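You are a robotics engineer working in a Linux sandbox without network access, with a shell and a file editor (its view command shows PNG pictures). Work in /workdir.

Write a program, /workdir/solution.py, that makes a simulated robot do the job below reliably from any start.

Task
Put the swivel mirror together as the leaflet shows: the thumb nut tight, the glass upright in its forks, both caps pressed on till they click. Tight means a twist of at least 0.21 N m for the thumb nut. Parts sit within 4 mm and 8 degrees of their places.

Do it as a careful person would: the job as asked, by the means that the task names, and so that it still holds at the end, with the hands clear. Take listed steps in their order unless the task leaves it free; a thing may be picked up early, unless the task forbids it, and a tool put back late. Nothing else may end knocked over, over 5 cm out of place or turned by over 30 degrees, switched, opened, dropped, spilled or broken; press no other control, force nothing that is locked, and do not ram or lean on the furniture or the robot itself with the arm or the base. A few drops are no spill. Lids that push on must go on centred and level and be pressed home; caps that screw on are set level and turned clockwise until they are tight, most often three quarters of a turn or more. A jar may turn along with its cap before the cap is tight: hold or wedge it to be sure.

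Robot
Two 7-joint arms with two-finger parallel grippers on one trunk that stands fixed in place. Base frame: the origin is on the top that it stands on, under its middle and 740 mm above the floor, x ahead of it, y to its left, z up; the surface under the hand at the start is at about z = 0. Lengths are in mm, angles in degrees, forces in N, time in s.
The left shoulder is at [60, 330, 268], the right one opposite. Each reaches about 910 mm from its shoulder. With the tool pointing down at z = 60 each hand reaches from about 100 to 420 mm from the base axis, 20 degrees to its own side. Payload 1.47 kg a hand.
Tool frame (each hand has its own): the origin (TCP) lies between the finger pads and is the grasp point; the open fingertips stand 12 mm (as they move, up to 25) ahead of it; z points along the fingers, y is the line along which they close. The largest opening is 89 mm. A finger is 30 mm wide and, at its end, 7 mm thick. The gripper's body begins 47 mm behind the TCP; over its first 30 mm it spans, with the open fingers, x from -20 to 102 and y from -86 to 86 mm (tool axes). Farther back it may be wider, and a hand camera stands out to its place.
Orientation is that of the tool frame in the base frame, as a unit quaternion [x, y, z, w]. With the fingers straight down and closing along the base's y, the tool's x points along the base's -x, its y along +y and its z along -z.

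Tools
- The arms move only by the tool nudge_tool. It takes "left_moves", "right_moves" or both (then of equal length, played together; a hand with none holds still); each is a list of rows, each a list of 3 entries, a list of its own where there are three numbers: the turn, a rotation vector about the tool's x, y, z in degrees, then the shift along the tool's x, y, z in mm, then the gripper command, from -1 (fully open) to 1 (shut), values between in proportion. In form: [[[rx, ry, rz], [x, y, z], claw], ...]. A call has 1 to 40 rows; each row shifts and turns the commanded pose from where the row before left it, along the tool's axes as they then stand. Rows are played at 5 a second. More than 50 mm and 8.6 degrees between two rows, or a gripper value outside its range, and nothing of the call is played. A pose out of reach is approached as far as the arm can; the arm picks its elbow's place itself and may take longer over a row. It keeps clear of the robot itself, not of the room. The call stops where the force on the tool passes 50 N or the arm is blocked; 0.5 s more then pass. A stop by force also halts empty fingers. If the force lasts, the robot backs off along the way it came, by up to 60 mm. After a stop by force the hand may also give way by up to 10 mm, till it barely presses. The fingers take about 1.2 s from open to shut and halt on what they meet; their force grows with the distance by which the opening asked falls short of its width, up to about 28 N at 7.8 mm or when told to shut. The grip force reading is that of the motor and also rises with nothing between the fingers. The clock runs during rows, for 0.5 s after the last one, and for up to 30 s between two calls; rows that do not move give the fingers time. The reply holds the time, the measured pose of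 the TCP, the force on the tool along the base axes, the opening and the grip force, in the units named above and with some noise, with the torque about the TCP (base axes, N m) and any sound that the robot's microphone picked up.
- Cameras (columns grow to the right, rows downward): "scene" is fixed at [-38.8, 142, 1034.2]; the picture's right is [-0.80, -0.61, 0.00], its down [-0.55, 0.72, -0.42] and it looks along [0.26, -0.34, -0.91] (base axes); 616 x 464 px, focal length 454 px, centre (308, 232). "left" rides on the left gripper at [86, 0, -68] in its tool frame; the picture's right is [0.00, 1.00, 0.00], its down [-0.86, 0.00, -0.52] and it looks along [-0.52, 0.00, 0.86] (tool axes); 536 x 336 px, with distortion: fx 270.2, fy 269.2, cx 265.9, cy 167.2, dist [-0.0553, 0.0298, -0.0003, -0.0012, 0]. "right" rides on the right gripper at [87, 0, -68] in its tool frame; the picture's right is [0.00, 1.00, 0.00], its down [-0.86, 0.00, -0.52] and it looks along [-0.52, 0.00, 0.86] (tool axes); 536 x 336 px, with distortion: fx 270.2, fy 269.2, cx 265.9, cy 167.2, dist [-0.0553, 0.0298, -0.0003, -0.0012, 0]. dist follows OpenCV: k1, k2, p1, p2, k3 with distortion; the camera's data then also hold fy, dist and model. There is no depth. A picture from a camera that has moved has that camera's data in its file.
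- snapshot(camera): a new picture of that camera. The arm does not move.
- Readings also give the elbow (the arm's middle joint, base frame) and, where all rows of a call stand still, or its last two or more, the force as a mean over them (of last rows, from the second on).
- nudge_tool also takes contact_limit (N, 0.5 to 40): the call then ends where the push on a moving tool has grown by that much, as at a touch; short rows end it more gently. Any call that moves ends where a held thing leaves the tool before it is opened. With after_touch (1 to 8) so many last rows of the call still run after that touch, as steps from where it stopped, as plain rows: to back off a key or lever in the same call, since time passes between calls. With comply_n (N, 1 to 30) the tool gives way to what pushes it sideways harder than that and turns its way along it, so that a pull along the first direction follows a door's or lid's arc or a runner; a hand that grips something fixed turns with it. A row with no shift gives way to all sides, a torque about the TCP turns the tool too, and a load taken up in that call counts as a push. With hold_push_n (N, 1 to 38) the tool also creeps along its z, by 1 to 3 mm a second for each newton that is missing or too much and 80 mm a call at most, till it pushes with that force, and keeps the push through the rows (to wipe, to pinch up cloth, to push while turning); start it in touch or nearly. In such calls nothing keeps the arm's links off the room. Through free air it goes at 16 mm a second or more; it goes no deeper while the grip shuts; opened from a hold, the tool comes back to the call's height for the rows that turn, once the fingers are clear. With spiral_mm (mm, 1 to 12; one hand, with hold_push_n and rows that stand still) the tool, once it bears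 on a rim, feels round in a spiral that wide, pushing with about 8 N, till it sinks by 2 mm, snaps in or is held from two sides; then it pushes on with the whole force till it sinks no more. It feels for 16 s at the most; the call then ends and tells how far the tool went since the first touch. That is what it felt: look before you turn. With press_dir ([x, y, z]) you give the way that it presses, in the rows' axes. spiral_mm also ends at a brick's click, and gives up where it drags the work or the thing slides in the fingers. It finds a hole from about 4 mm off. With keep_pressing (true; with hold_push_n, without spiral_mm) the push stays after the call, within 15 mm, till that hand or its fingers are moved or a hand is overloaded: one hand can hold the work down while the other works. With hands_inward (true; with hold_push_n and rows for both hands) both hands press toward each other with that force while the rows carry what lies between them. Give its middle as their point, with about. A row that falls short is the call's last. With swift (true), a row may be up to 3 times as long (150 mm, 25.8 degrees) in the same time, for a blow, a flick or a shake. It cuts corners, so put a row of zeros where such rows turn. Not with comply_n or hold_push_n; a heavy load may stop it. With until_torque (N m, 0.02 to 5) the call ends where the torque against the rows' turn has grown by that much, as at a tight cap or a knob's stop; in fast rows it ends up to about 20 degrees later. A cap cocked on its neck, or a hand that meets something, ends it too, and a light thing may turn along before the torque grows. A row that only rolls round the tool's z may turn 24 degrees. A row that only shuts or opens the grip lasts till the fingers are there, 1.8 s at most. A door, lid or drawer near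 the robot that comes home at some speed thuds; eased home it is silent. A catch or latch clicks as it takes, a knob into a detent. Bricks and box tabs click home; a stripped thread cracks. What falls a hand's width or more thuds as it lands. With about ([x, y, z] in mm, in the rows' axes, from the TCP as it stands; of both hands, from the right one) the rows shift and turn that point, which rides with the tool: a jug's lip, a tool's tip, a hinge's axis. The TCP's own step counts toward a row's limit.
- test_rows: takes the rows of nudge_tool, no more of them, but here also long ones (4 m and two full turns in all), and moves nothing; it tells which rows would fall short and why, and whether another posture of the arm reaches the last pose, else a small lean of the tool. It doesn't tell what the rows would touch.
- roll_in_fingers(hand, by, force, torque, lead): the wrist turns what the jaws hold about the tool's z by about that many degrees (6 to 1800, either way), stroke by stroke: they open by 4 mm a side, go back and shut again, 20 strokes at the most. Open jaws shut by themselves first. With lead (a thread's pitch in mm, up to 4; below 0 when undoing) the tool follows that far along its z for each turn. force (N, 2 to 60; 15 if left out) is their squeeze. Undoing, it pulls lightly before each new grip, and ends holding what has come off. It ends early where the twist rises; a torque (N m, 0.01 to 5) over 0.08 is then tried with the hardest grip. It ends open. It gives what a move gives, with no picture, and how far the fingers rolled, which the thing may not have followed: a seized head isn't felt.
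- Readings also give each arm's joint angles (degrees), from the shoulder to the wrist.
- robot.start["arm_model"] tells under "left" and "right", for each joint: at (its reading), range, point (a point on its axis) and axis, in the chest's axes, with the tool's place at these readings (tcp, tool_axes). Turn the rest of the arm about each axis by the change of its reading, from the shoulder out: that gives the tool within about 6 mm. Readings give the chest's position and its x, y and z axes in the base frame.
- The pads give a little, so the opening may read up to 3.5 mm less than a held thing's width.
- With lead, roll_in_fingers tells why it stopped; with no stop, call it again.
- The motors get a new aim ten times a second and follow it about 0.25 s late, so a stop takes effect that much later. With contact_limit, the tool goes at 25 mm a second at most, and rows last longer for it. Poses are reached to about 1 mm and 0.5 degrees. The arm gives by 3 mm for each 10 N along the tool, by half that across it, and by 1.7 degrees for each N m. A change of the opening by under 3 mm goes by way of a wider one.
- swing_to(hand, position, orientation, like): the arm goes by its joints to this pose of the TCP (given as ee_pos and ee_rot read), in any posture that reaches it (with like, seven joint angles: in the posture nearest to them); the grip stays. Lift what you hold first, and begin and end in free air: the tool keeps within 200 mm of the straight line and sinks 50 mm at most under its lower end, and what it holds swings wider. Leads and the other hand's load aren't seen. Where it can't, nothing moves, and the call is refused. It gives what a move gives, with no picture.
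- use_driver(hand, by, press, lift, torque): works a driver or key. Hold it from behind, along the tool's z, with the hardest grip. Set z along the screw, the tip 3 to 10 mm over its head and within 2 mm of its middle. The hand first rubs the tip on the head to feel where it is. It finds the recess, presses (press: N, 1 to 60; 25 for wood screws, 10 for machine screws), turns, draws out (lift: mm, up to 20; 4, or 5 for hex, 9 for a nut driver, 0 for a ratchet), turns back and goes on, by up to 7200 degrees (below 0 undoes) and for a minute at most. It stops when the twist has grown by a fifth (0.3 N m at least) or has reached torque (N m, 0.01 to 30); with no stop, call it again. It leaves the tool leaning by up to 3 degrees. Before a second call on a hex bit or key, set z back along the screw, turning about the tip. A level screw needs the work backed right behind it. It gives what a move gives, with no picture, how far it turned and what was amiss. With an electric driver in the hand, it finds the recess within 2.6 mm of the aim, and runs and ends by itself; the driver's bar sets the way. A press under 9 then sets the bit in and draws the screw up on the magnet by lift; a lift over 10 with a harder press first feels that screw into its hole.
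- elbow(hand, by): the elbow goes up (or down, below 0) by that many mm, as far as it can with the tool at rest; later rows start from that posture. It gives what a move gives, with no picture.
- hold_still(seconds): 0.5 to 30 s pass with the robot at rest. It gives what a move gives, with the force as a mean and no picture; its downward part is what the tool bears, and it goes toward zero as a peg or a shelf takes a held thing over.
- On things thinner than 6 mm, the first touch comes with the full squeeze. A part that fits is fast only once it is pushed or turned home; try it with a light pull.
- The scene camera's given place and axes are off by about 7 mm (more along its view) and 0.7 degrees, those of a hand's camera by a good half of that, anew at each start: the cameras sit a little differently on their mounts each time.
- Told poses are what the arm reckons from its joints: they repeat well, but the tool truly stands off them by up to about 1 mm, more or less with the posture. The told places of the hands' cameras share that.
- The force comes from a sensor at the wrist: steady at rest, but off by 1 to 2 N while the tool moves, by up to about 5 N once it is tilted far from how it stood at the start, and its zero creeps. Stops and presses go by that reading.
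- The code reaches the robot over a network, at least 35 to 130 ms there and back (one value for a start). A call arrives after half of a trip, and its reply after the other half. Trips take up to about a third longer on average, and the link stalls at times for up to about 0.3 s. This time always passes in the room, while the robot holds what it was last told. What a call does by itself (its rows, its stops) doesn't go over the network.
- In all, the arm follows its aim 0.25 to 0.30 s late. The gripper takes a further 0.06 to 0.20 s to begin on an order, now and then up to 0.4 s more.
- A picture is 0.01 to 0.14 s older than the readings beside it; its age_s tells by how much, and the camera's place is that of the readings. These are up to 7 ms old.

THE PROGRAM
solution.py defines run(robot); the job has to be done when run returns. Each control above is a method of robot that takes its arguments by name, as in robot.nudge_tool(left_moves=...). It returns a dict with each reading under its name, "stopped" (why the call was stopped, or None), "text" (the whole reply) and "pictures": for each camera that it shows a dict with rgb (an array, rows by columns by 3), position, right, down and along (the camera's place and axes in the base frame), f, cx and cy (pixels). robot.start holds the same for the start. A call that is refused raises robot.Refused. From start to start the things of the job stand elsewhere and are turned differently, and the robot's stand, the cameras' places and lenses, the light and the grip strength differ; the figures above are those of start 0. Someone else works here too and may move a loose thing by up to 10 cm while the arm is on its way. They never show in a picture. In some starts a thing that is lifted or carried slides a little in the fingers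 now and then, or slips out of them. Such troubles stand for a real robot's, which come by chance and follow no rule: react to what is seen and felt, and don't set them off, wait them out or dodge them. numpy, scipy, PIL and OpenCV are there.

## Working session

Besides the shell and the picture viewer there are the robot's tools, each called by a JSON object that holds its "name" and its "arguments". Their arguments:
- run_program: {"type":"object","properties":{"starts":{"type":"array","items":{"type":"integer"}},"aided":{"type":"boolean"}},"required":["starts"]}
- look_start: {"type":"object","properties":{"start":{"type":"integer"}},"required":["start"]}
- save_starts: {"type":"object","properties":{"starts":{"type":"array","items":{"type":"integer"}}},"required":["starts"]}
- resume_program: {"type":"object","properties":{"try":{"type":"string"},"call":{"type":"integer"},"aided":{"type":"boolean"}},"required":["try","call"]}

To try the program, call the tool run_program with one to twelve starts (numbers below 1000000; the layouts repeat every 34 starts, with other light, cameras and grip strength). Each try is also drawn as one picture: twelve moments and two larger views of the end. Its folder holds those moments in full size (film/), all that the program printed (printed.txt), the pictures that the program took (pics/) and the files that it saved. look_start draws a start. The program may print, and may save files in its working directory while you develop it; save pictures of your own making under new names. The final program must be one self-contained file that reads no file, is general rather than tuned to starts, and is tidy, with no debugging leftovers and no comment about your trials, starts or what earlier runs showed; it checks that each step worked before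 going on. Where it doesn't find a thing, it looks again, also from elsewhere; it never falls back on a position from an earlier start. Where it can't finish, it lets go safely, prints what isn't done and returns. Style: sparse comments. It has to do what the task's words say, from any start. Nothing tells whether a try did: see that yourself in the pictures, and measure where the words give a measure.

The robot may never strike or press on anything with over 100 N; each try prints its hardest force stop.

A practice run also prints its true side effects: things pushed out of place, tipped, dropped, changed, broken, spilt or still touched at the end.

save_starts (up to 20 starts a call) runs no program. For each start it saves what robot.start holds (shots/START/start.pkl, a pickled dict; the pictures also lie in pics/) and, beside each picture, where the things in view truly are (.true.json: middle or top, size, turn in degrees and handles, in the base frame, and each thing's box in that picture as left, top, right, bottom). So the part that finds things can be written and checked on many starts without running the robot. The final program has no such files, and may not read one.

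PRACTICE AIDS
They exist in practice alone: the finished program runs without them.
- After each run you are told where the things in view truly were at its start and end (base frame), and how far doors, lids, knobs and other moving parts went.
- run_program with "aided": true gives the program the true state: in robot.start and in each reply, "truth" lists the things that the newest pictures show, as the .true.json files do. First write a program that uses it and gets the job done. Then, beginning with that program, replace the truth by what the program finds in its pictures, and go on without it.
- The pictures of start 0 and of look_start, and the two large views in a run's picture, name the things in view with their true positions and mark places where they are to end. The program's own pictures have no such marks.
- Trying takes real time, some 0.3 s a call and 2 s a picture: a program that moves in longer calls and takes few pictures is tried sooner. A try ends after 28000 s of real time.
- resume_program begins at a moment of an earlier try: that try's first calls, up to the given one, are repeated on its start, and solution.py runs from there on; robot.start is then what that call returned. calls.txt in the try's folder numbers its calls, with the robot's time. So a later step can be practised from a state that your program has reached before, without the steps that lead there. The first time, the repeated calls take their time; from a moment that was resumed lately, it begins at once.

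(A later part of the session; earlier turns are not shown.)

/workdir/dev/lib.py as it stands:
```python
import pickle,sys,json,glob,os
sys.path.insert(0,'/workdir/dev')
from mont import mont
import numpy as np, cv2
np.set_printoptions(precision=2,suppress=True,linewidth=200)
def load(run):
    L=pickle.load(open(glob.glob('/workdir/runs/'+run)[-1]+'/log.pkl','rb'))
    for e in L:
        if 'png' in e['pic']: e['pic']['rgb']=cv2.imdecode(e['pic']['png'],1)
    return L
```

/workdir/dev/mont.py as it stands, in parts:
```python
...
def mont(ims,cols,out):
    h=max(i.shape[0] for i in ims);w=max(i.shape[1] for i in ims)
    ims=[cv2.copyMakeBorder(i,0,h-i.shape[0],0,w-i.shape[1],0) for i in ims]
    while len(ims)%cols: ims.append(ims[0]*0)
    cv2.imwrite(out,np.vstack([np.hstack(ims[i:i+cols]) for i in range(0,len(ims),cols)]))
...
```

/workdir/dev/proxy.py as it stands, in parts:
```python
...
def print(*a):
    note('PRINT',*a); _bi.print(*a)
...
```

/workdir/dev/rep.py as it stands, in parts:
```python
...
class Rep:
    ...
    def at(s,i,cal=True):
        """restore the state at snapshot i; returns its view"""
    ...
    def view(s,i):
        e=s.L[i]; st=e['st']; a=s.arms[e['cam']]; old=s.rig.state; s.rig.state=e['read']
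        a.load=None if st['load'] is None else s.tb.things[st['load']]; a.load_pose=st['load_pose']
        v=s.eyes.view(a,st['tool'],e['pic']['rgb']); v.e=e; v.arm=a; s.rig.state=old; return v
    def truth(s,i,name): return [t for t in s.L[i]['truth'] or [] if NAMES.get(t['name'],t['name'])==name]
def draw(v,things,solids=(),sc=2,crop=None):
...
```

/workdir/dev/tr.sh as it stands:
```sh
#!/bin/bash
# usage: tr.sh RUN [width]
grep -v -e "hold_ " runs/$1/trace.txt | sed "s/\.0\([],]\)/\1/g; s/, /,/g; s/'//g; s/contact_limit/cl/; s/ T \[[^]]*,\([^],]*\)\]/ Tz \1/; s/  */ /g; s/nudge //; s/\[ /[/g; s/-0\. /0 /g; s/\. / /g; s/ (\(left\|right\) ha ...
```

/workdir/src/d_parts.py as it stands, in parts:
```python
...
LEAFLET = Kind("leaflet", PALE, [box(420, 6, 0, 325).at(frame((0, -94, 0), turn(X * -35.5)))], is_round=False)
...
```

```bash
cd /workdir && cat dev/proxy.py dev/rep.py dev/show.py; dev/tr.sh 016_start118 200 | sed -n 1,140p
```

```text
# ---- development logging
import pickle as _pk, time as _tm, traceback as _tb, builtins as _bi, sys as _sys
_LOG=[]; _OUT=open('trace.txt','w'); _T0=_tm.time()
def note(*a):
    _OUT.write(' '.join(np.array2string(x,precision=2,suppress_small=True,max_line_width=200) if isinstance(x,np.ndarray) else f'{x:.2f}' if isinstance(x,float) else str(x) for x in a)+'\n'); _OUT.flush()
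def print(*a):
    note('PRINT',*a); _bi.print(*a)
class _Proxy:
    def __init__(s,r): s._r=r; s.start=r.start; s.Refused=r.Refused; s._n=0; s._last=r.start; s._h='left'
    def __getattr__(s,name):
        def f(**kw):
            s._n+=1
            st=[x.name for x in _tb.extract_stack() if x.name not in('f','call','play','run','<module>','settle','main') and x.name[0]!='_'][-4:]
            try: o=getattr(s._r,name)(**kw)
            except s._r.Refused as e:
                note(f'#{s._n}',name,'REFUSED',e,kw if name=='swing_to' else ''); raise
            if name=='snapshot':
                c=kw['camera']; p=dict(o['pictures'][c]); p['png']=cv2.imencode('.png',p.pop('rgb'))[1]
                _LOG.append(dict(tag=f'#{s._n} '+'/'.join(st[-3:-1]),cam=c,pic=p,read={k:v for k,v in s._last.items() if k not in('pictures','text','truth')},truth=o.get('truth')))
                note(f'#{s._n}','SNAP',len(_LOG),c,'/'.join(st))
            elif name=='test_rows': note(f'#{s._n}','test',o['text'])
            else:
                s._last=o; h=s._h=kw.get('hand') or ('left' if 'left_moves' in kw else 'right' if 'right_moves' in kw else s._h)
                ex=[l for l in o['text'].split('\n') if not l.startswith(('left_','right_','chest','time')) and 'joints allow' not in l]
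                op={k:v for k,v in kw.items() if k not in('hand','left_moves','right_moves','position','orientation','like','seconds')}
                if name=='swing_to': op='dq %.0f q %s'%(np.abs(np.array(kw['like'])-o[h+'_joint angles']).max(),np.round(o[h+'_joint angles']).astype(int).tolist())
                elif 'press_dir' in op: op['press_dir']='..'
                if 'about' in op: op['about']='..'
                note(f'#{s._n}','%.0f/%.0f'%(o['time'],_tm.time()-_T0),name[:5],h[0],'/'.join(st[-3:]),op or '',o[h+'_ee_pos'],'F',o[h+'_force'],'T',o[h+'_wrist_torque'],'op',o[h+'_opening'],o[h+'_finger_force'],('STOP '+o['stopped'].replace('stopped in ','').replace('the force on the tool changed by as much as was asked','touch').split('; the commanded')[0]) if o['stopped'] else '',*[l for l in ex if not o['stopped'] or o['stopped'] not in l])
            return o
        return f
_run=run
def run(robot):
    try: _run(_Proxy(robot))
    except Exception: note(_tb.format_exc()); _bi.print('CRASH',_tb.format_exc()[-600:])
    finally:
        _pk.dump(_LOG,open('log.pkl','wb')); _pk.dump(dict(robot.start),open('start.pkl','wb')); note('real',_tm.time()-_T0); _OUT.close()
def keep(eyes,arm,axes):
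    tb=eyes.table; c=eyes.cameras[arm]
    _LOG[-1]['st']=dict(tool=frame(arm.pose[:3,3],axes),mount=c.mount,told=c.told,tcol=c.table,load=arm.load and tb.things.index(arm.load),load_pose=arm.load_pose,things=[(t.on and tb.things.index(t.on),t.local,t.lost) for t in tb.things])
# offline replay helpers
from lib import *
import time
QUIET=[False]
def note(*a):
    if not QUIET[0]: print(*[f'{x:.2f}' if isinstance(x,float) else x for x in a])
def keep(*a): pass
exec(''.join(open(f).read() for f in sorted(glob.glob('/workdir/src/[a-i]_*.py'))))
NAMES={'mirror foot':'foot','trinket dish':'dish','stem sleeve':'sleeve','fork post':'post','round mirror':'glass','post cap':'cap','mirror holder':'glass holder'}
class R:
    class Refused(Exception): pass
class Rep:
    def __init__(s,run):
        s.L=[None]+load(run); r=R(); r.start=pickle.load(open(glob.glob('/workdir/runs/'+run)[-1]+'/start.pkl','rb')); s.j=Job(r); s.tb=s.j.table; s.rig=s.j.rig; s.eyes=s.j.eyes; s.arms={a.name:a for a in s.rig.arms}
    def at(s,i,cal=True):
        """restore the state at snapshot i; returns its view"""
        e=s.L[i]; st=e['st']; s.rig.state=e['read']; a=s.arms[e['cam']]
        for t,(on,local,lost) in zip(s.tb.things,st['things']): t.on=None if on is None else s.tb.things[on]; t.local=local; t.lost=lost
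        for x in s.rig.arms: x.load=None; x.aimed=x.pose
        if cal:
            for x in s.rig.arms:
                k=[f for f in s.L[1:i+1] if f['cam']==x.name][-1:]; k=[f for f in k if f['st']['tcol'] is not None and not np.allclose(f['st']['mount'],f['st']['told'])] or [f for f in s.L[9:] if f['cam']==x.name][:1]
                if k: c=s.eyes.cameras[x]; c.mount=k[0]['st']['mount']; c.table=k[0]['st']['tcol']
        return s.view(i)
    def view(s,i):
        e=s.L[i]; st=e['st']; a=s.arms[e['cam']]; old=s.rig.state; s.rig.state=e['read']
        a.load=None if st['load'] is None else s.tb.things[st['load']]; a.load_pose=st['load_pose']
        v=s.eyes.view(a,st['tool'],e['pic']['rgb']); v.e=e; v.arm=a; s.rig.state=old; return v
    def truth(s,i,name): return [t for t in s.L[i]['truth'] or [] if NAMES.get(t['name'],t['name'])==name]
def draw(v,things,solids=(),sc=2,crop=None):
    im=cv2.resize(v.rgb[:,:,::-1],None,fx=sc,fy=sc,interpolation=cv2.INTER_CUBIC); P=[]
    so=list(solids)+[s for t in things for s in t.solids]
    for t in things:
        if t.pose is None: continue
        for sh in t.shapes:
            p,n=v.outline(sh,so)
            for u in v.project(p): cv2.circle(im,tuple(((u+.5)*sc-.5).round().astype(int)),1 if sc>2 else 0,(0,255,0),-1); P.append(u)
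    if crop and P:
        c=((np.min(P,0)+np.max(P,0))/2*sc).astype(int); c=np.clip(c,crop//2,np.array(im.shape[1::-1])-crop//2); im=im[c[1]-crop//2:c[1]+crop//2,c[0]-crop//2:c[0]+crop//2]
    return im
def dm(c): d=inv(c.told)@c.mount; return np.r_[d[:3,3],turn_of(d[:3,:3])]
# show.py cols scale RUN:idx,idx ...  (model outlines as believed at the NEXT snapshot if idx<0)
from rep import *
QUIET[0]=True
ims=[]
for a in sys.argv[3:]:
    run,ix=a.split(':'); r=Rep('*'+run)
    for i in eval(ix+','):
        if i<0: i=-i; r.at(i+1); v=r.view(i)
        else: v=r.at(i)
        im=draw(v,[t for t in r.tb.things if t.pose is not None and t.kind is not LEAFLET],sc=float(sys.argv[2])); cv2.putText(im,f'{run} {i} '+v.e['tag'][-22:],(5,14),0,.45,(0,0,255),1); ims.append(im)
mont(ims,int(sys.argv[1]),'view/m.png')
#1 1/2 l survey/rise/line [462.9,-7.3,345.3] F [-0.1,-0.1,-0.1] Tz 0 op 88.70 
#2 2/3 r survey/rise/line [341.8,-312.3,344.9] F [0.1,0,0.1] Tz -0.01 op 88.70 
#3 4/7 swing l travel/follow/swing dq 1 q [15,-24,-1,117,0,87,-141] [400.6,244.5,370.1] F [0,-0.1,-0.3] Tz 0 op 88.70 
#5 SNAP 1 left persist/survey/look
#6 8/14 swing r travel/follow/swing dq 1 q [15,-24,0,117,0,87,-141] [400.1,-245,369.8] F [0.1,-0.3,0.1] Tz 0 op 88.70 
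#8 SNAP 2 right persist/survey/look
#9 12/21 swing l travel/follow/swing dq 0 q [14,-24,0,117,0,87,-51] [400.4,245.2,369.6] F [-0.1,-0.3,-0.1] Tz -0.01 op 88.70 
#11 SNAP 3 left persist/survey/look
#12 16/28 swing r travel/follow/swing dq 1 q [13,-24,1,117,1,87,-52] [399.9,-244.6,369.5] F [0.1,0,0] Tz 0 op 88.70 
#14 SNAP 4 right persist/survey/look
#15 20/35 swing r travel/follow/swing dq 1 q [13,-24,1,117,0,87,38] [400,-244.7,370.1] F [-0.3,-0.1,0] Tz 0 op 88.70 
#17 SNAP 5 right persist/survey/look
#18 23/43 swing l travel/follow/swing dq 2 q [12,-24,1,117,1,87,38] [399.7,245.2,369.4] F [0.2,-0.3,-0.1] Tz -0.01 op 88.70 
#20 SNAP 6 left persist/survey/look
#21 27/49 swing r travel/follow/swing dq 2 q [12,-24,2,117,1,87,128] [400.2,-244.9,369.8] F [0.1,-0.1,0] Tz 0 op 88.70 
#23 SNAP 7 right persist/survey/look
#24 31/57 swing l travel/follow/swing dq 0 q [14,-24,0,117,0,87,129] [399.6,245.3,369.9] F [0.1,0,-0.2] Tz 0 op 88.70 
#26 SNAP 8 left persist/survey/look
found glass holder 1.65 next 0.68 [368.06 -334.78 0 ] 98.68
found post holder 0.76 next 0.68 [164.31 -189.5 0 ] 88.81
found dish 0.75 next 0 [247.07 139.23 0 ] -137.74
found cross bar 0.67 next 0 [366.36 413.29 0 ] 64.51
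calibrated 0.93 [-5.51 -1.22 -5.94 -0.3 -0.37 -0.11] [-0.9 -0.34 -1.36 0.18 0.1 -0.63]
found glass holder 1.78 next 0.74 [367.81 -335.98 0 ] 99.30
found thumb nut 0.97 next 0.66 [458.69 211.33 0 ] 94.77
found dish 0.93 next 0 [245.32 140.86 0 ] -149.46
found post holder 0.93 next 0.74 [162.61 -190.53 0 ] 89.25
found cross bar 0.91 next 0.60 [365.22 413.35 0 ] 65.11
found leaflet 0.86 next 0 [634.32 5.59 0 ] -85.00
found cap 0.86 next 0.85 [219.56 -391.61 0 ] -153.65
found cap 0.85 next 0.86 [478.23 -278.53 0 ] 79.05
found sleeve 0.84 next 0 [440.78 51.01 0 ] 77.56
found foot 0.75 next 0 [417.64 -117.51 0 ] 73.12
calibrated 0.95 [-5.62 -1.22 -5.9 -0.3 -0.34 -0.16] [-0.79 -0.41 -1.31 0.14 0.05 -0.63]
wall (0,759) 1674
DONE find the parts
PLAN dish right 4.96 tilt 42.00 seat [417.16 -117.59 18 ]
#27 42/78 r reach_for/open_to/stay [400.2,-244.9,369.8] F [-0.1,-0.3,0] Tz 0 op 44.00 
#28 44/81 swing r follow/swing/swing dq 1 q [26,-10,10,134,-18,34,75] [475.2,-61.8,241.6] F [-0.1,-0.4,0.2] Tz 0.03 op 44.00 
#29 46/83 swing r follow/swing/swing dq 0 q [42,4,16,150,-36,-18,20] [242.9,134.6,143.8] F [-0.2,-0.2,0.7] Tz -0.01 op 44.00 
#30 47/85 swing r travel/follow/swing dq 0 q [52,14,10,152,-16,-28,2] [243.2,134.8,93.6] F [-0.4,0.1,0.7] Tz -0.04 op 44.00 
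#32 SNAP 9 right fit/pick/reach_for/look
 fit dish q 1.00 at [244.97 140.01 0.66] -149.46 moved [0.27 0.52 0.66] [0 0 0.] bare 0.00
#33 50/93 r pick/reach_for/line {cl: 5} [243.6,135.3,60] F [-0.3,-0.2,0.6] Tz -0.02 op 44.00 
#35 SNAP 10 right fit/pick/reach_for/look
 fit dish q 1.00 at [244.95 139.99 0.62] -149.46 moved [-0.03 -0.02 0.62] [0 0 0.] bare 0.00
#36 53/98 r pick/reach_for/line {cl: 5} [243.6,134.8,34.9] F [-0.3,0.1,0.9] Tz -0.04 op 44.00 
#37 55/101 r grip/open_to/stay [243.7,134.8,34.6] F [0,-0.4,0.9] Tz 0 op 23.90 
#39 SNAP 11 right fit/pick/note_grip/look
#40 58/109 r back_out/rise/line [243.6,134.6,93.8] F [-0.5,-0.1,0.2] Tz -0.06 op 23.90 
#41 59/112 swing r travel/follow/swing dq 2 q [41,4,18,151,-33,-19,18] [243.4,134.6,144.8] F [-0.1,-0.1,0.3] Tz -0.02 op 23.90 
#42 swing_to REFUSED it found no way there; nothing moved {hand: right,position: [412.6323736558569,-120.19931423363806,238.08811577011483],like: [30.32070078409816,-33.535786284599396,0.1986452936848
#43 63/121 r follow/swing/trace [412.6,-120.2,237.7] F [-0.1,-0.3,0.1] Tz 0.02 op 0.00 STOP row 14: the held thing left the tool heard: thud
PRINT the dish slipped out of the right hand
 make way right 43 [-15 -42 0 132 0 90 -0.] 218.87 True 341.18
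#44 66/127 swing r make_way/follow/swing dq 0 q [-15,-42,0,132,0,90,0] [311.2,-397.7,350.3] F [-0.1,0.2,0.1] Tz -0.01 op 0.00 
#45 68/131 swing l travel/follow/swing dq 1 q [44,26,1,66,0,88,75] [483.5,-87.7,328.3] F [0.3,-0.5,-0.2] Tz 0.01 op 88.70 
#47 SNAP 12 left locate/seek/peer/look
found dish 0.91 next 0 [415.32 -33.21 0 ] 61.61
#48 72/139 swing l travel/follow/swing dq 6 q [44,-4,-5,105,0,79,128] [422.4,45.6,328.6] F [0.5,-0.2,-0.1] Tz 0 op 88.70 
#50 SNAP 13 left locate/seek/peer/look
found dish 0.84 next 0.45 [415.32 -33.21 0 ] 61.61
 fit dish q 0.88 at [414.82 -33.72 0.53] 61.61 moved [-0.5 -0.51 0.53] [0 0 -0.] bare 0.00
PLAN dish left 8.63 tilt 42.00 seat [417.16 -117.59 18 ]
#51 74/147 l reach_for/open_to/stay [422.3,45.2,328.6] F [0.1,-0.4,-0.1] Tz 0 op 44.30 
#52 77/151 swing l travel/follow/swing dq 5 q [54,-6,5,103,1,82,47] [285.1,-59.6,350.2] F [0.1,-0.5,-0.1] Tz 0 op 44.30 
#53 79/155 swing l follow/swing/swing dq 1 q [14,13,33,125,-8,35,6] [411,-46.5,122.2] F [0.1,-0.3,-0.1] Tz 0.01 op 44.30 
#54 80/157 swing l swing/swing/swing dq 1 q [-8,22,48,136,-11,11,-14] [416.4,-33.2,70.4] F [-0.2,-0.3,-0.4] Tz 0.02 op 44.30 
#55 82/159 swing l swing/swing/swing dq 3 q [-29,31,62,147,-20,-13,-30] [413.4,-28.2,95.2] F [-0.5,0.3,-0.4] Tz 0.04 op 44.30 
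#57 SNAP 14 left fit/pick/reach_for/look
 fit dish q 0.64 at [417.61 -34.32 0.35] 61.61 moved [2.79 -0.61 0.35] [0 0 0.] bare 0.00
PRINT the dish is not where it was
#58 85/167 swing r travel/follow/swing dq 1 q [33,8,1,90,0,81,34] [492.9,-40.2,329] F [-0.2,0.2,0.2] Tz -0.02 op 0.00 
#60 SNAP 15 right locate/seek/peer/look
found dish 0.78 next 0 [416.65 -33.2 0 ] -160.89
 make way right 44 [-15 -34 0 107 0 107 -0.] 179.20 True 189.89
#61 90/176 swing r make_way/follow/swing dq 1 q [-14,-34,0,106,0,107,0] [310.9,-397.1,470.4] F [-0.2,0,0.2] Tz -0.02 op 0.00 
#62 91/179 swing l swing/swing/swing dq 1 q [-7,22,47,136,-15,11,-35] [418.1,-30,67.3] F [-0.3,0.3,-0.1] Tz 0.01 op 44.30 
#63 93/181 swing l swing/swing/swing dq 0 q [16,13,31,125,-10,35,-39] [415.1,-43.9,120.2] F [0,-0.5,0] Tz 0.01 op 44.30 
#64 94/184 swing l follow/swing/swing dq 2 q [58,-6,2,103,0,82,-48] [285.1,-59.4,349.9] F [0.1,-0.2,0.1] Tz 0 op 44.30 
#65 96/186 swing l travel/follow/swing dq 1 q [54,10,-1,88,0,82,-66] [372.3,-97.4,328.2] F [0.4,-0.3,0.1] Tz 0.01 op 44.30 
#67 SNAP 16 left locate/seek/peer/look
found dish 0.77 next 0.52 [415.64 -35.82 0 ] 82.90
 fit dish q 0.66 at [415.49 -33.32 0.4 ] 82.90 moved [-0.14 2.5 0.4 ] [0 0 0.] bare 0.00
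PLAN dish left 7.71 tilt 42.00 seat [417.16 -117.59 18 ]
#68 98/192 l reach_for/open_to/stay [371.7,-97.5,328.3] F [0.1,-0.4,0.1] Tz 0 op 44.30 
#69 100/196 swing l follow/swing/swing dq 0 q [4,22,42,116,-2,43,-59] [423.1,-59.1,118] F [-0.3,0.4,0.1] Tz 0.02 op 44.30 
#70 101/198 swing l swing/swing/swing dq 0 q [-21,28,62,130,-3,23,-55] [415.7,-45.1,99.2] F [-0.4,0.4,-0.3] Tz 0.04 op 44.30 
#71 103/201 swing l swing/swing/swing dq 1 q [-47,34,83,145,-4,4,-51] [415.6,-28.2,144.4] F [-0.5,-0.1,-0.1] Tz 0.05 op 44.30 
#72 104/204 swing l travel/follow/swing dq 1 q [-36,38,70,145,-6,-4,-54] [414.4,-28.7,94.7] F [-0.5,0.2,-0.2] Tz 0.06 op 44.30 
#74 SNAP 17 left fit/pick/reach_for/look
 fit dish q 0.82 at [414.87 -33.79 -0.22] 82.90 moved [-0.62 -0.46 -0.22] [0 0 -0.] bare 0.00
#75 107/210 l pick/reach_for/line {cl: 5} [414.1,-28.9,59.4] F [-0.8,-0.2,-0.4] Tz 0.09 op 44.30 
#77 SNAP 18 left fit/pick/reach_for/look
 fit dish q 0.65 at [415.98 -35.94 4.15] 82.90 moved [1.11 -2.16 4.15] [0 0 0.] bare 0.00
#78 110/218 l pick/reach_for/line {cl: 5} [415.4,-31.2,39.4] F [-0.5,0.2,0.3] Tz 0.03 op 44.30 STOP row 5: touch
PRINT the fingers met something beside the dish
#79 111/220 l back_out/open_to/stay [415.4,-31.2,39.5] F [-0.6,0.3,0] Tz 0.05 op 44.30 
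#80 113/223 l back_out/rise/line [415.2,-30.7,95.2] F [-0.5,0,-0.3] Tz 0.05 op 44.30 
PLAN dish right 7.49 tilt 42.00 seat [417.16 -117.59 18 ]
#81 116/227 r reach_for/open_to/stay [311,-397.2,470.4] F [-0.4,-0.1,0.1] Tz -0.01 op 44.30 
 make way left 46 [-15 -18 0 95 0 103 0.] 191.71 True 238.15
#82 119/233 swing l make_way/follow/swing dq 3 q [-77,32,123,129,-2,35,-39] [415.3,-31.2,345.3] F [-0.7,0.1,-0.5] Tz 0.07 op 44.30 
#83 120/234 swing l swing/swing/swing dq 0 q [-61,20,92,121,-2,52,-29] [479.7,69.4,224.8] F [-0.4,-0.2,0.2] Tz 0.02 op 44.30 
#84 122/237 swing l swing/swing/swing dq 3 q [-43,6,58,112,0,69,-20] [511.4,207.2,227] F [0.1,0.1,0] Tz 0 op 44.30 
#85 124/241 swing l follow/swing/swing dq 0 q [-14,-18,0,95,0,103,0] [398,421,469.8] F [0.1,-0.2,-0.2] Tz 0 op 44.30 
#86 126/243 swing r follow/swing/swing dq 4 q [20,-1,-2,103,-12,94,72] [458.8,-248.8,312.7] F [-0.2,0.2,0.1] Tz 0 op 44.30 
#87 128/246 swing r follow/swing/swing dq 1 q [62,32,-10,100,-24,81,145] [415.6,-30.3,98.4] F [-0.2,-0.1,-0.2] Tz 0.01 op 44.30 
#89 SNAP 19 right fit/pick/reach_for/look
 fit dish q 0.86 at [414.8 -33.27 -0.59] 82.90 moved [-1.19 2.67 -0.59] [0 0 -0.] bare 0.00
#90 132/253 r pick/reach_for/line {cl: 5} [414.4,-28.2,58.2] F [0.1,-0.2,-0.2] Tz -0.01 op 44.30 
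#92 SNAP 20 right fit/pick/reach_for/look
 fit dish q 0.57 at [415.47 -35.46 4.22] 82.90 moved [0.68 -2.19 4.22] [0 0 0.] bare 0.00
PRINT the dish is not where it was
#93 134/257 r back_out/open_to/stay [414.4,-28.3,58.3] F [0.3,0,0] Tz -0.04 op 44.30 
#94 135/259 r back_out/rise/line [414,-28.1,98.6] F [0.3,0,-0.2] Tz -0.05 op 44.30 
#95 138/263 swing l travel/follow/swing dq 1 q [40,19,1,76,0,85,41] [492.3,-41.1,328.5] F [0,0.1,0.2] Tz -0.01 op 44.30 
#97 SNAP 21 left locate/seek/peer/look
found dish 0.79 next 0 [415.03 -37.94 0 ] -174.32
 make way right 44 [-15 -34 0 107 0 107 -0.] 150.48 True 196.19
#98 142/272 swing r make_way/follow/swing dq 2 q [58,-24,2,138,1,66,72] [234.5,-27.3,239.9] F [-0.1,-0.2,0.4] Tz -0.01 op 44.30 
#99 143/275 swing r make_way/follow/swing dq 2 q [43,-24,2,138,1,66,72] [307.7,-82.7,240.2] F [-0.2,-0.1,0.1] Tz -0.01 op 44.30 
#100 146/278 swing r make_way/follow/swing dq 1 q [-14,-34,0,107,0,107,0] [310.3,-397.7,470.2] F [0.1,-0.1,0.5] Tz -0.02 op 44.30 
#101 148/280 swing l travel/follow/swing dq 6 q [67,5,-2,96,-25,82,100] [359.4,-78.4,331.1] F [0.4,-1.2,-0.3] Tz 0.07 op 44.30 
#103 SNAP 22 left locate/seek/peer/look
found dish 0.82 next 0.49 [416.2 -35.23 0 ] 176.04
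 fit dish q 0.78 at [414.17 -33.86 0.63] 176.04 moved [-2.02 1.37 0.63] [0 0 0.] bare 0.00
PLAN dish right 8.24 tilt 42.00 seat [417.16 -117.59 18 ]
#104 150/285 r reach_for/open_to/stay [310.6,-397.3,469.8] F [-0.1,0,0.2] Tz 0 op 44.30 
 make way left 43 [-15 -42 0 132 0 90 0.] 178.06 True 235.04
#105 152/289 swing l follow/swing/swing dq 1 q [25,-19,0,115,-12,86,49] [421.5,219.5,360.5] F [0.4,-0.7,0] Tz 0.01 op 44.30 
#106 154/291 swing l follow/swing/swing dq 0 q [-15,-42,0,132,0,90,0] [310.9,397.5,350.4] F [0.2,0,0.1] Tz -0.01 op 44.30 
#107 156/294 swing r follow/swing/swing dq 3 q [22,-2,-3,104,-12,93,72] [459.2,-248.6,309] F [0,0,0.4] Tz -0.01 op 44.30 
#108 158/296 swing r follow/swing/swing dq 0 q [64,31,-11,102,-25,79,144] [413.5,-28.5,95] F [0.2,-0.1,-0.2] Tz -0.03 op 44.30 
#110 SNAP 23 right fit/pick/reach_for/look
 fit dish q 0.87 at [414.61 -33.45 -0.46] 176.04 moved [0.44 0.41 -0.46] [0 0 0.] bare 0.00
#111 162/302 r pick/reach_for/line {cl: 5} [413.5,-28.3,59.4] F [0.5,0,-0.1] Tz -0.07 op 44.30 
#113 SNAP 24 right fit/pick/reach_for/look
 fit dish q 0.56 at [415.11 -35.58 4.21] 176.04 moved [0.5 -2.14 4.21] [0 0 0.] bare 0.00
#114 164/307 r pick/reach_for/line {cl: 5} [414.1,-30.3,39] F [0.1,-0.2,0.3] Tz -0.03 op 44.30 
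```

```bash
cd /workdir && ls runs/016_start118 runs/016_start118/film; OMP_NUM_THREADS=1 python3 dev/show.py 3 1.2 016_start118:9,10,11,14,18,20; dev/tr.sh 016_start118 200 | grep -e "STOP" -e PRINT -e REFUSED -e PLAN | sed -n 1,40p; dev/tr.sh 016_start117 200 | grep -e "STOP" -e PRINT -e REFUSED -e PLAN -e " fit" | sed -n 1,60p
```

```text
runs/016_start118:
calls.txt
film
film.png
log.pkl
pics
printed.txt
solution.py
start.pkl
trace.txt

runs/016_start118/film:
00_0s.png
01_19s.png
02_42s.png
03_59s.png
04_77s.png
05_96s.png
06_107s.png
07_128s.png
08_150s.png
09_176s.png
10_200s.png
11_233s.png
PLAN dish right 4.96 tilt 42.00 seat [417.16 -117.59 18 ]
#42 swing_to REFUSED it found no way there; nothing moved {hand: right,position: [412.6323736558569,-120.19931423363806,238.08811577011483],like: [30.32070078409816,-33.535786284599396,0.1986452936848
#43 63/121 r follow/swing/trace [412.6,-120.2,237.7] F [-0.1,-0.3,0.1] Tz 0.02 op 0.00 STOP row 14: the held thing left the tool heard: thud
PRINT the dish slipped out of the right hand
PLAN dish left 8.63 tilt 42.00 seat [417.16 -117.59 18 ]
PRINT the dish is not where it was
PLAN dish left 7.71 tilt 42.00 seat [417.16 -117.59 18 ]
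#78 110/218 l pick/reach_for/line {cl: 5} [415.4,-31.2,39.4] F [-0.5,0.2,0.3] Tz 0.03 op 44.30 STOP row 5: touch
PRINT the fingers met something beside the dish
PLAN dish right 7.49 tilt 42.00 seat [417.16 -117.59 18 ]
PRINT the dish is not where it was
PLAN dish right 8.24 tilt 42.00 seat [417.16 -117.59 18 ]
#121 swing_to REFUSED it found no way there; nothing moved {hand: right,position: [411.7476814706499,-122.99773664368541,188.9766663089844],like: [-41.52628996464488,-16.798879845997245,44.54781667654
#125 swing_to REFUSED it found no way there; nothing moved {hand: right,position: [495.2810379826932,-212.3532500218625,254.199758050422],like: [33.054203000587165,-26.324785913683876,-26.101299356884
#127 swing_to REFUSED it found no way there; nothing moved {hand: right,position: [531.7108301401062,-254.9703735265573,326.2374931250487],like: [5.354203000587166,-26.624785913683873,-2.6012993568840
#129 swing_to REFUSED it found no way there; nothing moved {hand: right,position: [538.8868724134904,-283.95582496160023,384.64644293506615],like: [-9.245796999412836,-31.374785913683873,8.94870064311
#131 swing_to REFUSED it found no way there; nothing moved {hand: right,position: [534.5101271661194,-310.1372722058486,430.2506596149139],like: [-13.745796999412836,-35.52478591368387,10.048700643115
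#132 185/354 r swing/swing/trace [534.8,-310.1,431.8] F [0.4,-0.6,-0.1] Tz 0.07 op 0.00 STOP row 6: the held thing left the tool heard: thud
PRINT the dish slipped out of the right hand
PLAN dish right 5.59 tilt 42.00 seat [417.16 -117.59 18 ]
PRINT the dish is not where it was
PLAN dish right 5.60 tilt 42.00 seat [417.16 -117.59 18 ]
PRINT the dish is not where it was
PLAN dish right 5.62 tilt 42.00 seat [417.16 -117.59 18 ]
#167 229/425 r pick/reach_for/line {cl: 5} [596.4,-340,45.8] F [-0.5,-0.3,1.9] Tz -0.02 op 44.00 STOP row 5: touch
PRINT the fingers met something beside the dish
PRINT Not done: fit the dish; fit the sleeve; fit the cross bar; fit the thumb nut; tighten the thumb nut; fit the post; fit the post; fit the glass; fit the cap; fit the cap; set the glass upright
PLAN dish right 5.03 tilt 42.00 seat [41.39 -790.91 18 ]
#32 SNAP 9 right fit/pick/reach_for/look
 fit dish q 1.00 at [199.02 126.4 0.03] -159.46 moved [0.02 0.5 0.03] [0 0 0.] bare 0.00
#35 SNAP 10 right fit/pick/reach_for/look
 fit dish q 0.49 at [199 126.42 0.13] -159.46 moved [-0.03 0.02 0.13] [0 0 0.] bare 0.29
PRINT the dish is not where it was
 fit dish q 0.97 at [138.92 132.9 0.18] 65.05 moved [-1.07 -0.86 0.18] [0 0 0.] bare 0.00
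PLAN dish right 5.17 tilt 42.00 seat [41.39 -790.91 18 ]
#55 SNAP 13 right fit/pick/reach_for/look
 fit dish q 1.00 at [138.93 132.69 0.01] 65.05 moved [0.01 -0.21 0.01] [0 0 0.] bare 0.00
#58 SNAP 14 right fit/pick/reach_for/look
 fit dish q 1.00 at [138.77 132.82 0.19] 65.05 moved [-0.16 0.13 0.19] [0 0 0.] bare 0.00
#62 SNAP 15 right fit/pick/note_grip/look
#71 SNAP 16 right fit/deliver/measure_seat/look
 fit foot q 0.12 at [47.45 -795.56 0 ] -166.21 moved [6.06 -4.65 0 ] [0 0 0.] bare 0.00
PRINT the foot is not where it was
 fit foot q 0.28 at [522.54 -626.62 0.05] -166.21 moved [8.52 5.08 0.05] [0 0 0.] bare 0.00
#84 SNAP 20 right fit/deliver/measure_seat/look
#85 swing_to REFUSED it found no way there; nothing moved {hand: right,position: [454.49721970809304,-515.9476614183798,198.9947552735979],like: [-37.06109223136665,-20.44213598674749,11.1749955333651
 fit foot q 0.08 at [521.15 -614.9 -0.11] -166.21 moved [-1.39 11.72 -0.11] [0 0 0.] bare 0.00
PRINT the foot is not where it was
#100 150/326 swing r travel/follow/swing dq 2 q [5,-8,2,117,-4,46,8] [587.8,-276.5,335.6] F [0.5,0.4,0.2] Tz -0.02 op 0.00 STOP stopped: the held thing left the tool heard: thud
PRINT the dish slipped out of the right hand
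#101 151/329 swing r travel/follow/swing dq 53 q [5,-8,2,117,-4,46,8] [587.9,-276.5,335.5] F [0.9,0.6,0.4] Tz -0.03 op 0.00 STOP stopped: the held thing left the tool
PRINT the right arm was held up on its way: stopped: the held thing left the tool; the commanded pose is now the measured one
 fit dish q 1.00 at [629.4 -355.32 0.87] 101.92 moved [-1.31 2.1 0.87] [0 0 0.] bare 0.00
PRINT the dish cant be brought to its place
 fit dish q 1.00 at [629.63 -355.37 0.98] -136.95 moved [0.53 2.93 0.98] [0 0 0.] bare 0.00
PRINT the dish cant be brought to its place
 fit dish q 1.00 at [629.56 -355.18 0.95] -146.70 moved [-1.17 2.71 0.95] [0 0 0.] bare 0.00
PRINT the dish cant be brought to its place
PRINT Not done: fit the dish; fit the sleeve; fit the cross bar; fit the thumb nut; tighten the thumb nut; fit the post; fit the post; fit the glass; fit the cap; fit the cap; set the glass upright
```

View /workdir/view/m.png

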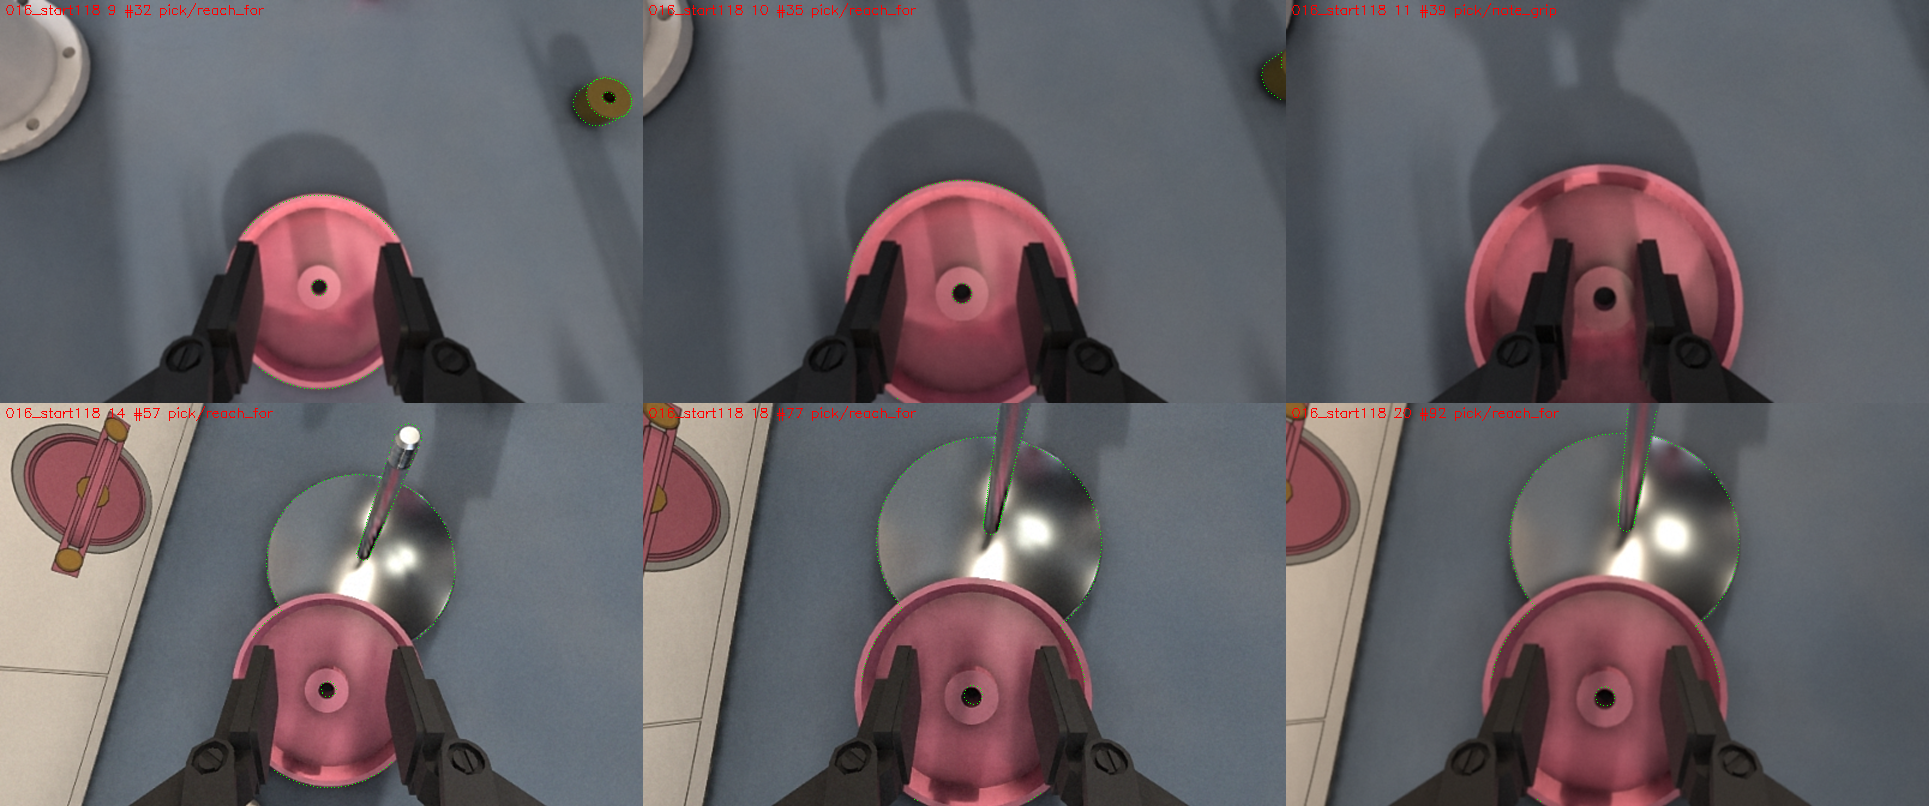

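```bash
cd /workdir && ls runs | sed 's/_start/ /' | awk '{a[$1]=a[$1]" "$2} END{for(k in a) print k, a[k]}' | sort; for r in runs/01[3-6]_*; do n=$(basename $r); s=$(grep -e "slipped" $r/trace.txt 2>/dev/null | sed 's/PRINT the //; s/ slipped out of the//' | tr '\n' ';'); t=$(grep -e "  slide" $r/trace.txt 2>/dev/null| python3 -c "
import sys,re
o=[]
for l in sys.stdin:
    m=re.search(r'slide (.*) q .*\[(.*)\] (.*)',l); v=[float(x) for x in m[2].split()]; d=sum(x*x for x in v)**.5
    if d>1.5: o.append(f'{m[1]} {d:.1f}/{float(m[3]):.0f}')
print(', '.join(o))"); echo "$n | $s | $t"; done
```

```text
003  23
004  19
005  23
006  10 16 32 6
007  0 1 11 15 20 25 27 28 31 33 4 9
008  18 23 24 26
009  23
010  23
011  23
012  23
013  23
014  102 103 104 105 106 107
015  102 103 104 105 106 108 109 110 111 112 113 114
016  102 103 109 114 115 116 117 118 119 120 121 122
013_start23 |  | 
014_start102 |  | 
014_start103 |  | 
014_start104 |  | 
014_start105 |  | 
014_start106 |  | 
014_start107 |  | 
015_start102 |  | 
015_start103 |  | 
015_start104 |  | 
015_start105 | thumb nut right hand; | 
015_start106 |  | 
015_start108 |  | 
015_start109 |  | 
015_start110 | thumb nut left hand;thumb nut left hand; | 
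015_start111 |  | 
015_start112 | dish left hand; | 
015_start113 |  | 
015_start114 |  | 
016_start102 |  | 
016_start103 |  | 
016_start109 |  | 
016_start114 | thumb nut right hand; | 
016_start115 |  | 
016_start116 |  | 
016_start117 | dish right hand; | 
016_start118 | dish right hand;dish right hand; | 
016_start119 |  | 
016_start120 | cross bar right hand; | 
016_start121 |  | 
016_start122 |  | 
```

```bash
cd /workdir && dev/tr.sh 016_start117 170 | sed -n 20,42p; OMP_NUM_THREADS=1 python3 dev/show.py 4 0.9 016_start117:-1,-2,-3,-4,-5,-6,-7,-8; cat > /tmp/a.py <<'E'
import sys; sys.path.insert(0,'/workdir/dev')
from rep import *
r=Rep('016_start117')
for i in range(1,22):
    print(i,[(t['centre'],t['yaw']) for t in r.truth(i,'foot')])
ims=[]
r.at(9)
for i in range(1,9):
    v=r.view(i); ims.append(draw(v,[t for t in r.tb.things if t.pose is not None and t.kind is not LEAFLET],sc=0.9))
mont(ims,4,'view/m.png')
E
OMP_NUM_THREADS=1 python3 /tmp/a.py
```

```text
found post holder 0.86 next 0.77 [221.91 -294.45 0 ] 72.82
found dish 0.85 next 0 [200.28 123.81 0 ] 109.73
found cross bar 0.83 next 0.56 [359.65 112.81 0 ] 106.68
calibrated 0.94 [4.67 -1.9 -2.55 0.01 0.03 0.18] [2.06 -3.11 -8.8 -0.11 0.25 -0.1 ]
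found glass holder 1.73 next 0.78 [419.26 -349.86 0 ] 106.00
found thumb nut 0.98 next 0.68 [279.48 17.44 0 ] 49.27
found cap 0.94 next 0.92 [249.87 -496.33 0 ] -137.83
found dish 0.93 next 0 [200 125.68 0 ] -159.46
found cap 0.92 next 0.94 [393.61 -231.59 0 ] 47.28
found post holder 0.91 next 0.78 [222.11 -295.6 0 ] 72.92
found sleeve 0.90 next 0 [216.15 269.27 0 ] 115.42
found cross bar 0.89 next 0 [359.58 113.53 0 ] 106.49
found leaflet 0.88 next 0 [629.36 -145.08 0 ] -103.75
found foot 0.46 next 0.46 [41.27 -791.78 0 ] -166.21
calibrated 0.92 [4.66 -1.92 -2.56 0 0.03 0.18] [2.09 -3.14 -8.83 -0.13 0.24 -0.08]
wall (0,784) 1921
DONE find the parts
PLAN dish right 5.03 tilt 42.00 seat [41.39 -790.91 18 ]
#27 46/88 r reach_for/open_to/stay [399.9,-244.9,370.1] F [0.2,-0.1,0.3] Tz -0.01 op 44.50 
#28 48/92 swing r follow/swing/swing dq 4 q [33,-12,4,136,-19,33,76] [463.6,-58.6,242.3] F [0.4,0.9,0.8] Tz -0.03 op 44.50 
#29 50/95 swing r follow/swing/swing dq 9 q [52,0,9,155,-41,-20,24] [197.5,120.3,143.7] F [-1.9,0.9,0.7] Tz -0.2 op 44.50 
#30 51/97 swing r travel/follow/swing dq 2 q [64,11,0,156,-22,-30,7] [198.5,120.7,93.3] F [-1.5,0.8,0.4] Tz -0.16 op 44.50 
#32 SNAP 9 right fit/pick/reach_for/look
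1 [([163.0, -129.0, 62.0], 11.0)]
2 [([163.0, -129.0, 62.0], 11.0)]
3 [([163.0, -129.0, 62.0], 11.0)]
4 [([163.0, -129.0, 62.0], 11.0)]
5 [([163.0, -129.0, 62.0], 11.0)]
6 [([163.0, -129.0, 62.0], 11.0)]
7 [([163.0, -129.0, 62.0], 11.0)]
8 [([163.0, -129.0, 62.0], 11.0)]
9 [([163.0, -129.0, 62.0], 11.0)]
10 [([163.0, -129.0, 62.0], 11.0)]
11 [([163.0, -129.0, 62.0], 11.0)]
12 [([163.0, -129.0, 62.0], 11.0)]
13 [([163.0, -129.0, 62.0], 11.0)]
14 [([163.0, -129.0, 62.0], 11.0)]
15 [([163.0, -129.0, 62.0], 11.0)]
16 [([163.0, -129.0, 62.0], 11.0)]
17 [([163.0, -129.0, 62.0], 11.0)]
18 [([163.0, -129.0, 62.0], 11.0)]
19 [([163.0, -129.0, 62.0], 11.0)]
20 [([163.0, -129.0, 62.0], 11.0)]
21 [([163.0, -129.0, 62.0], 11.0)]
```

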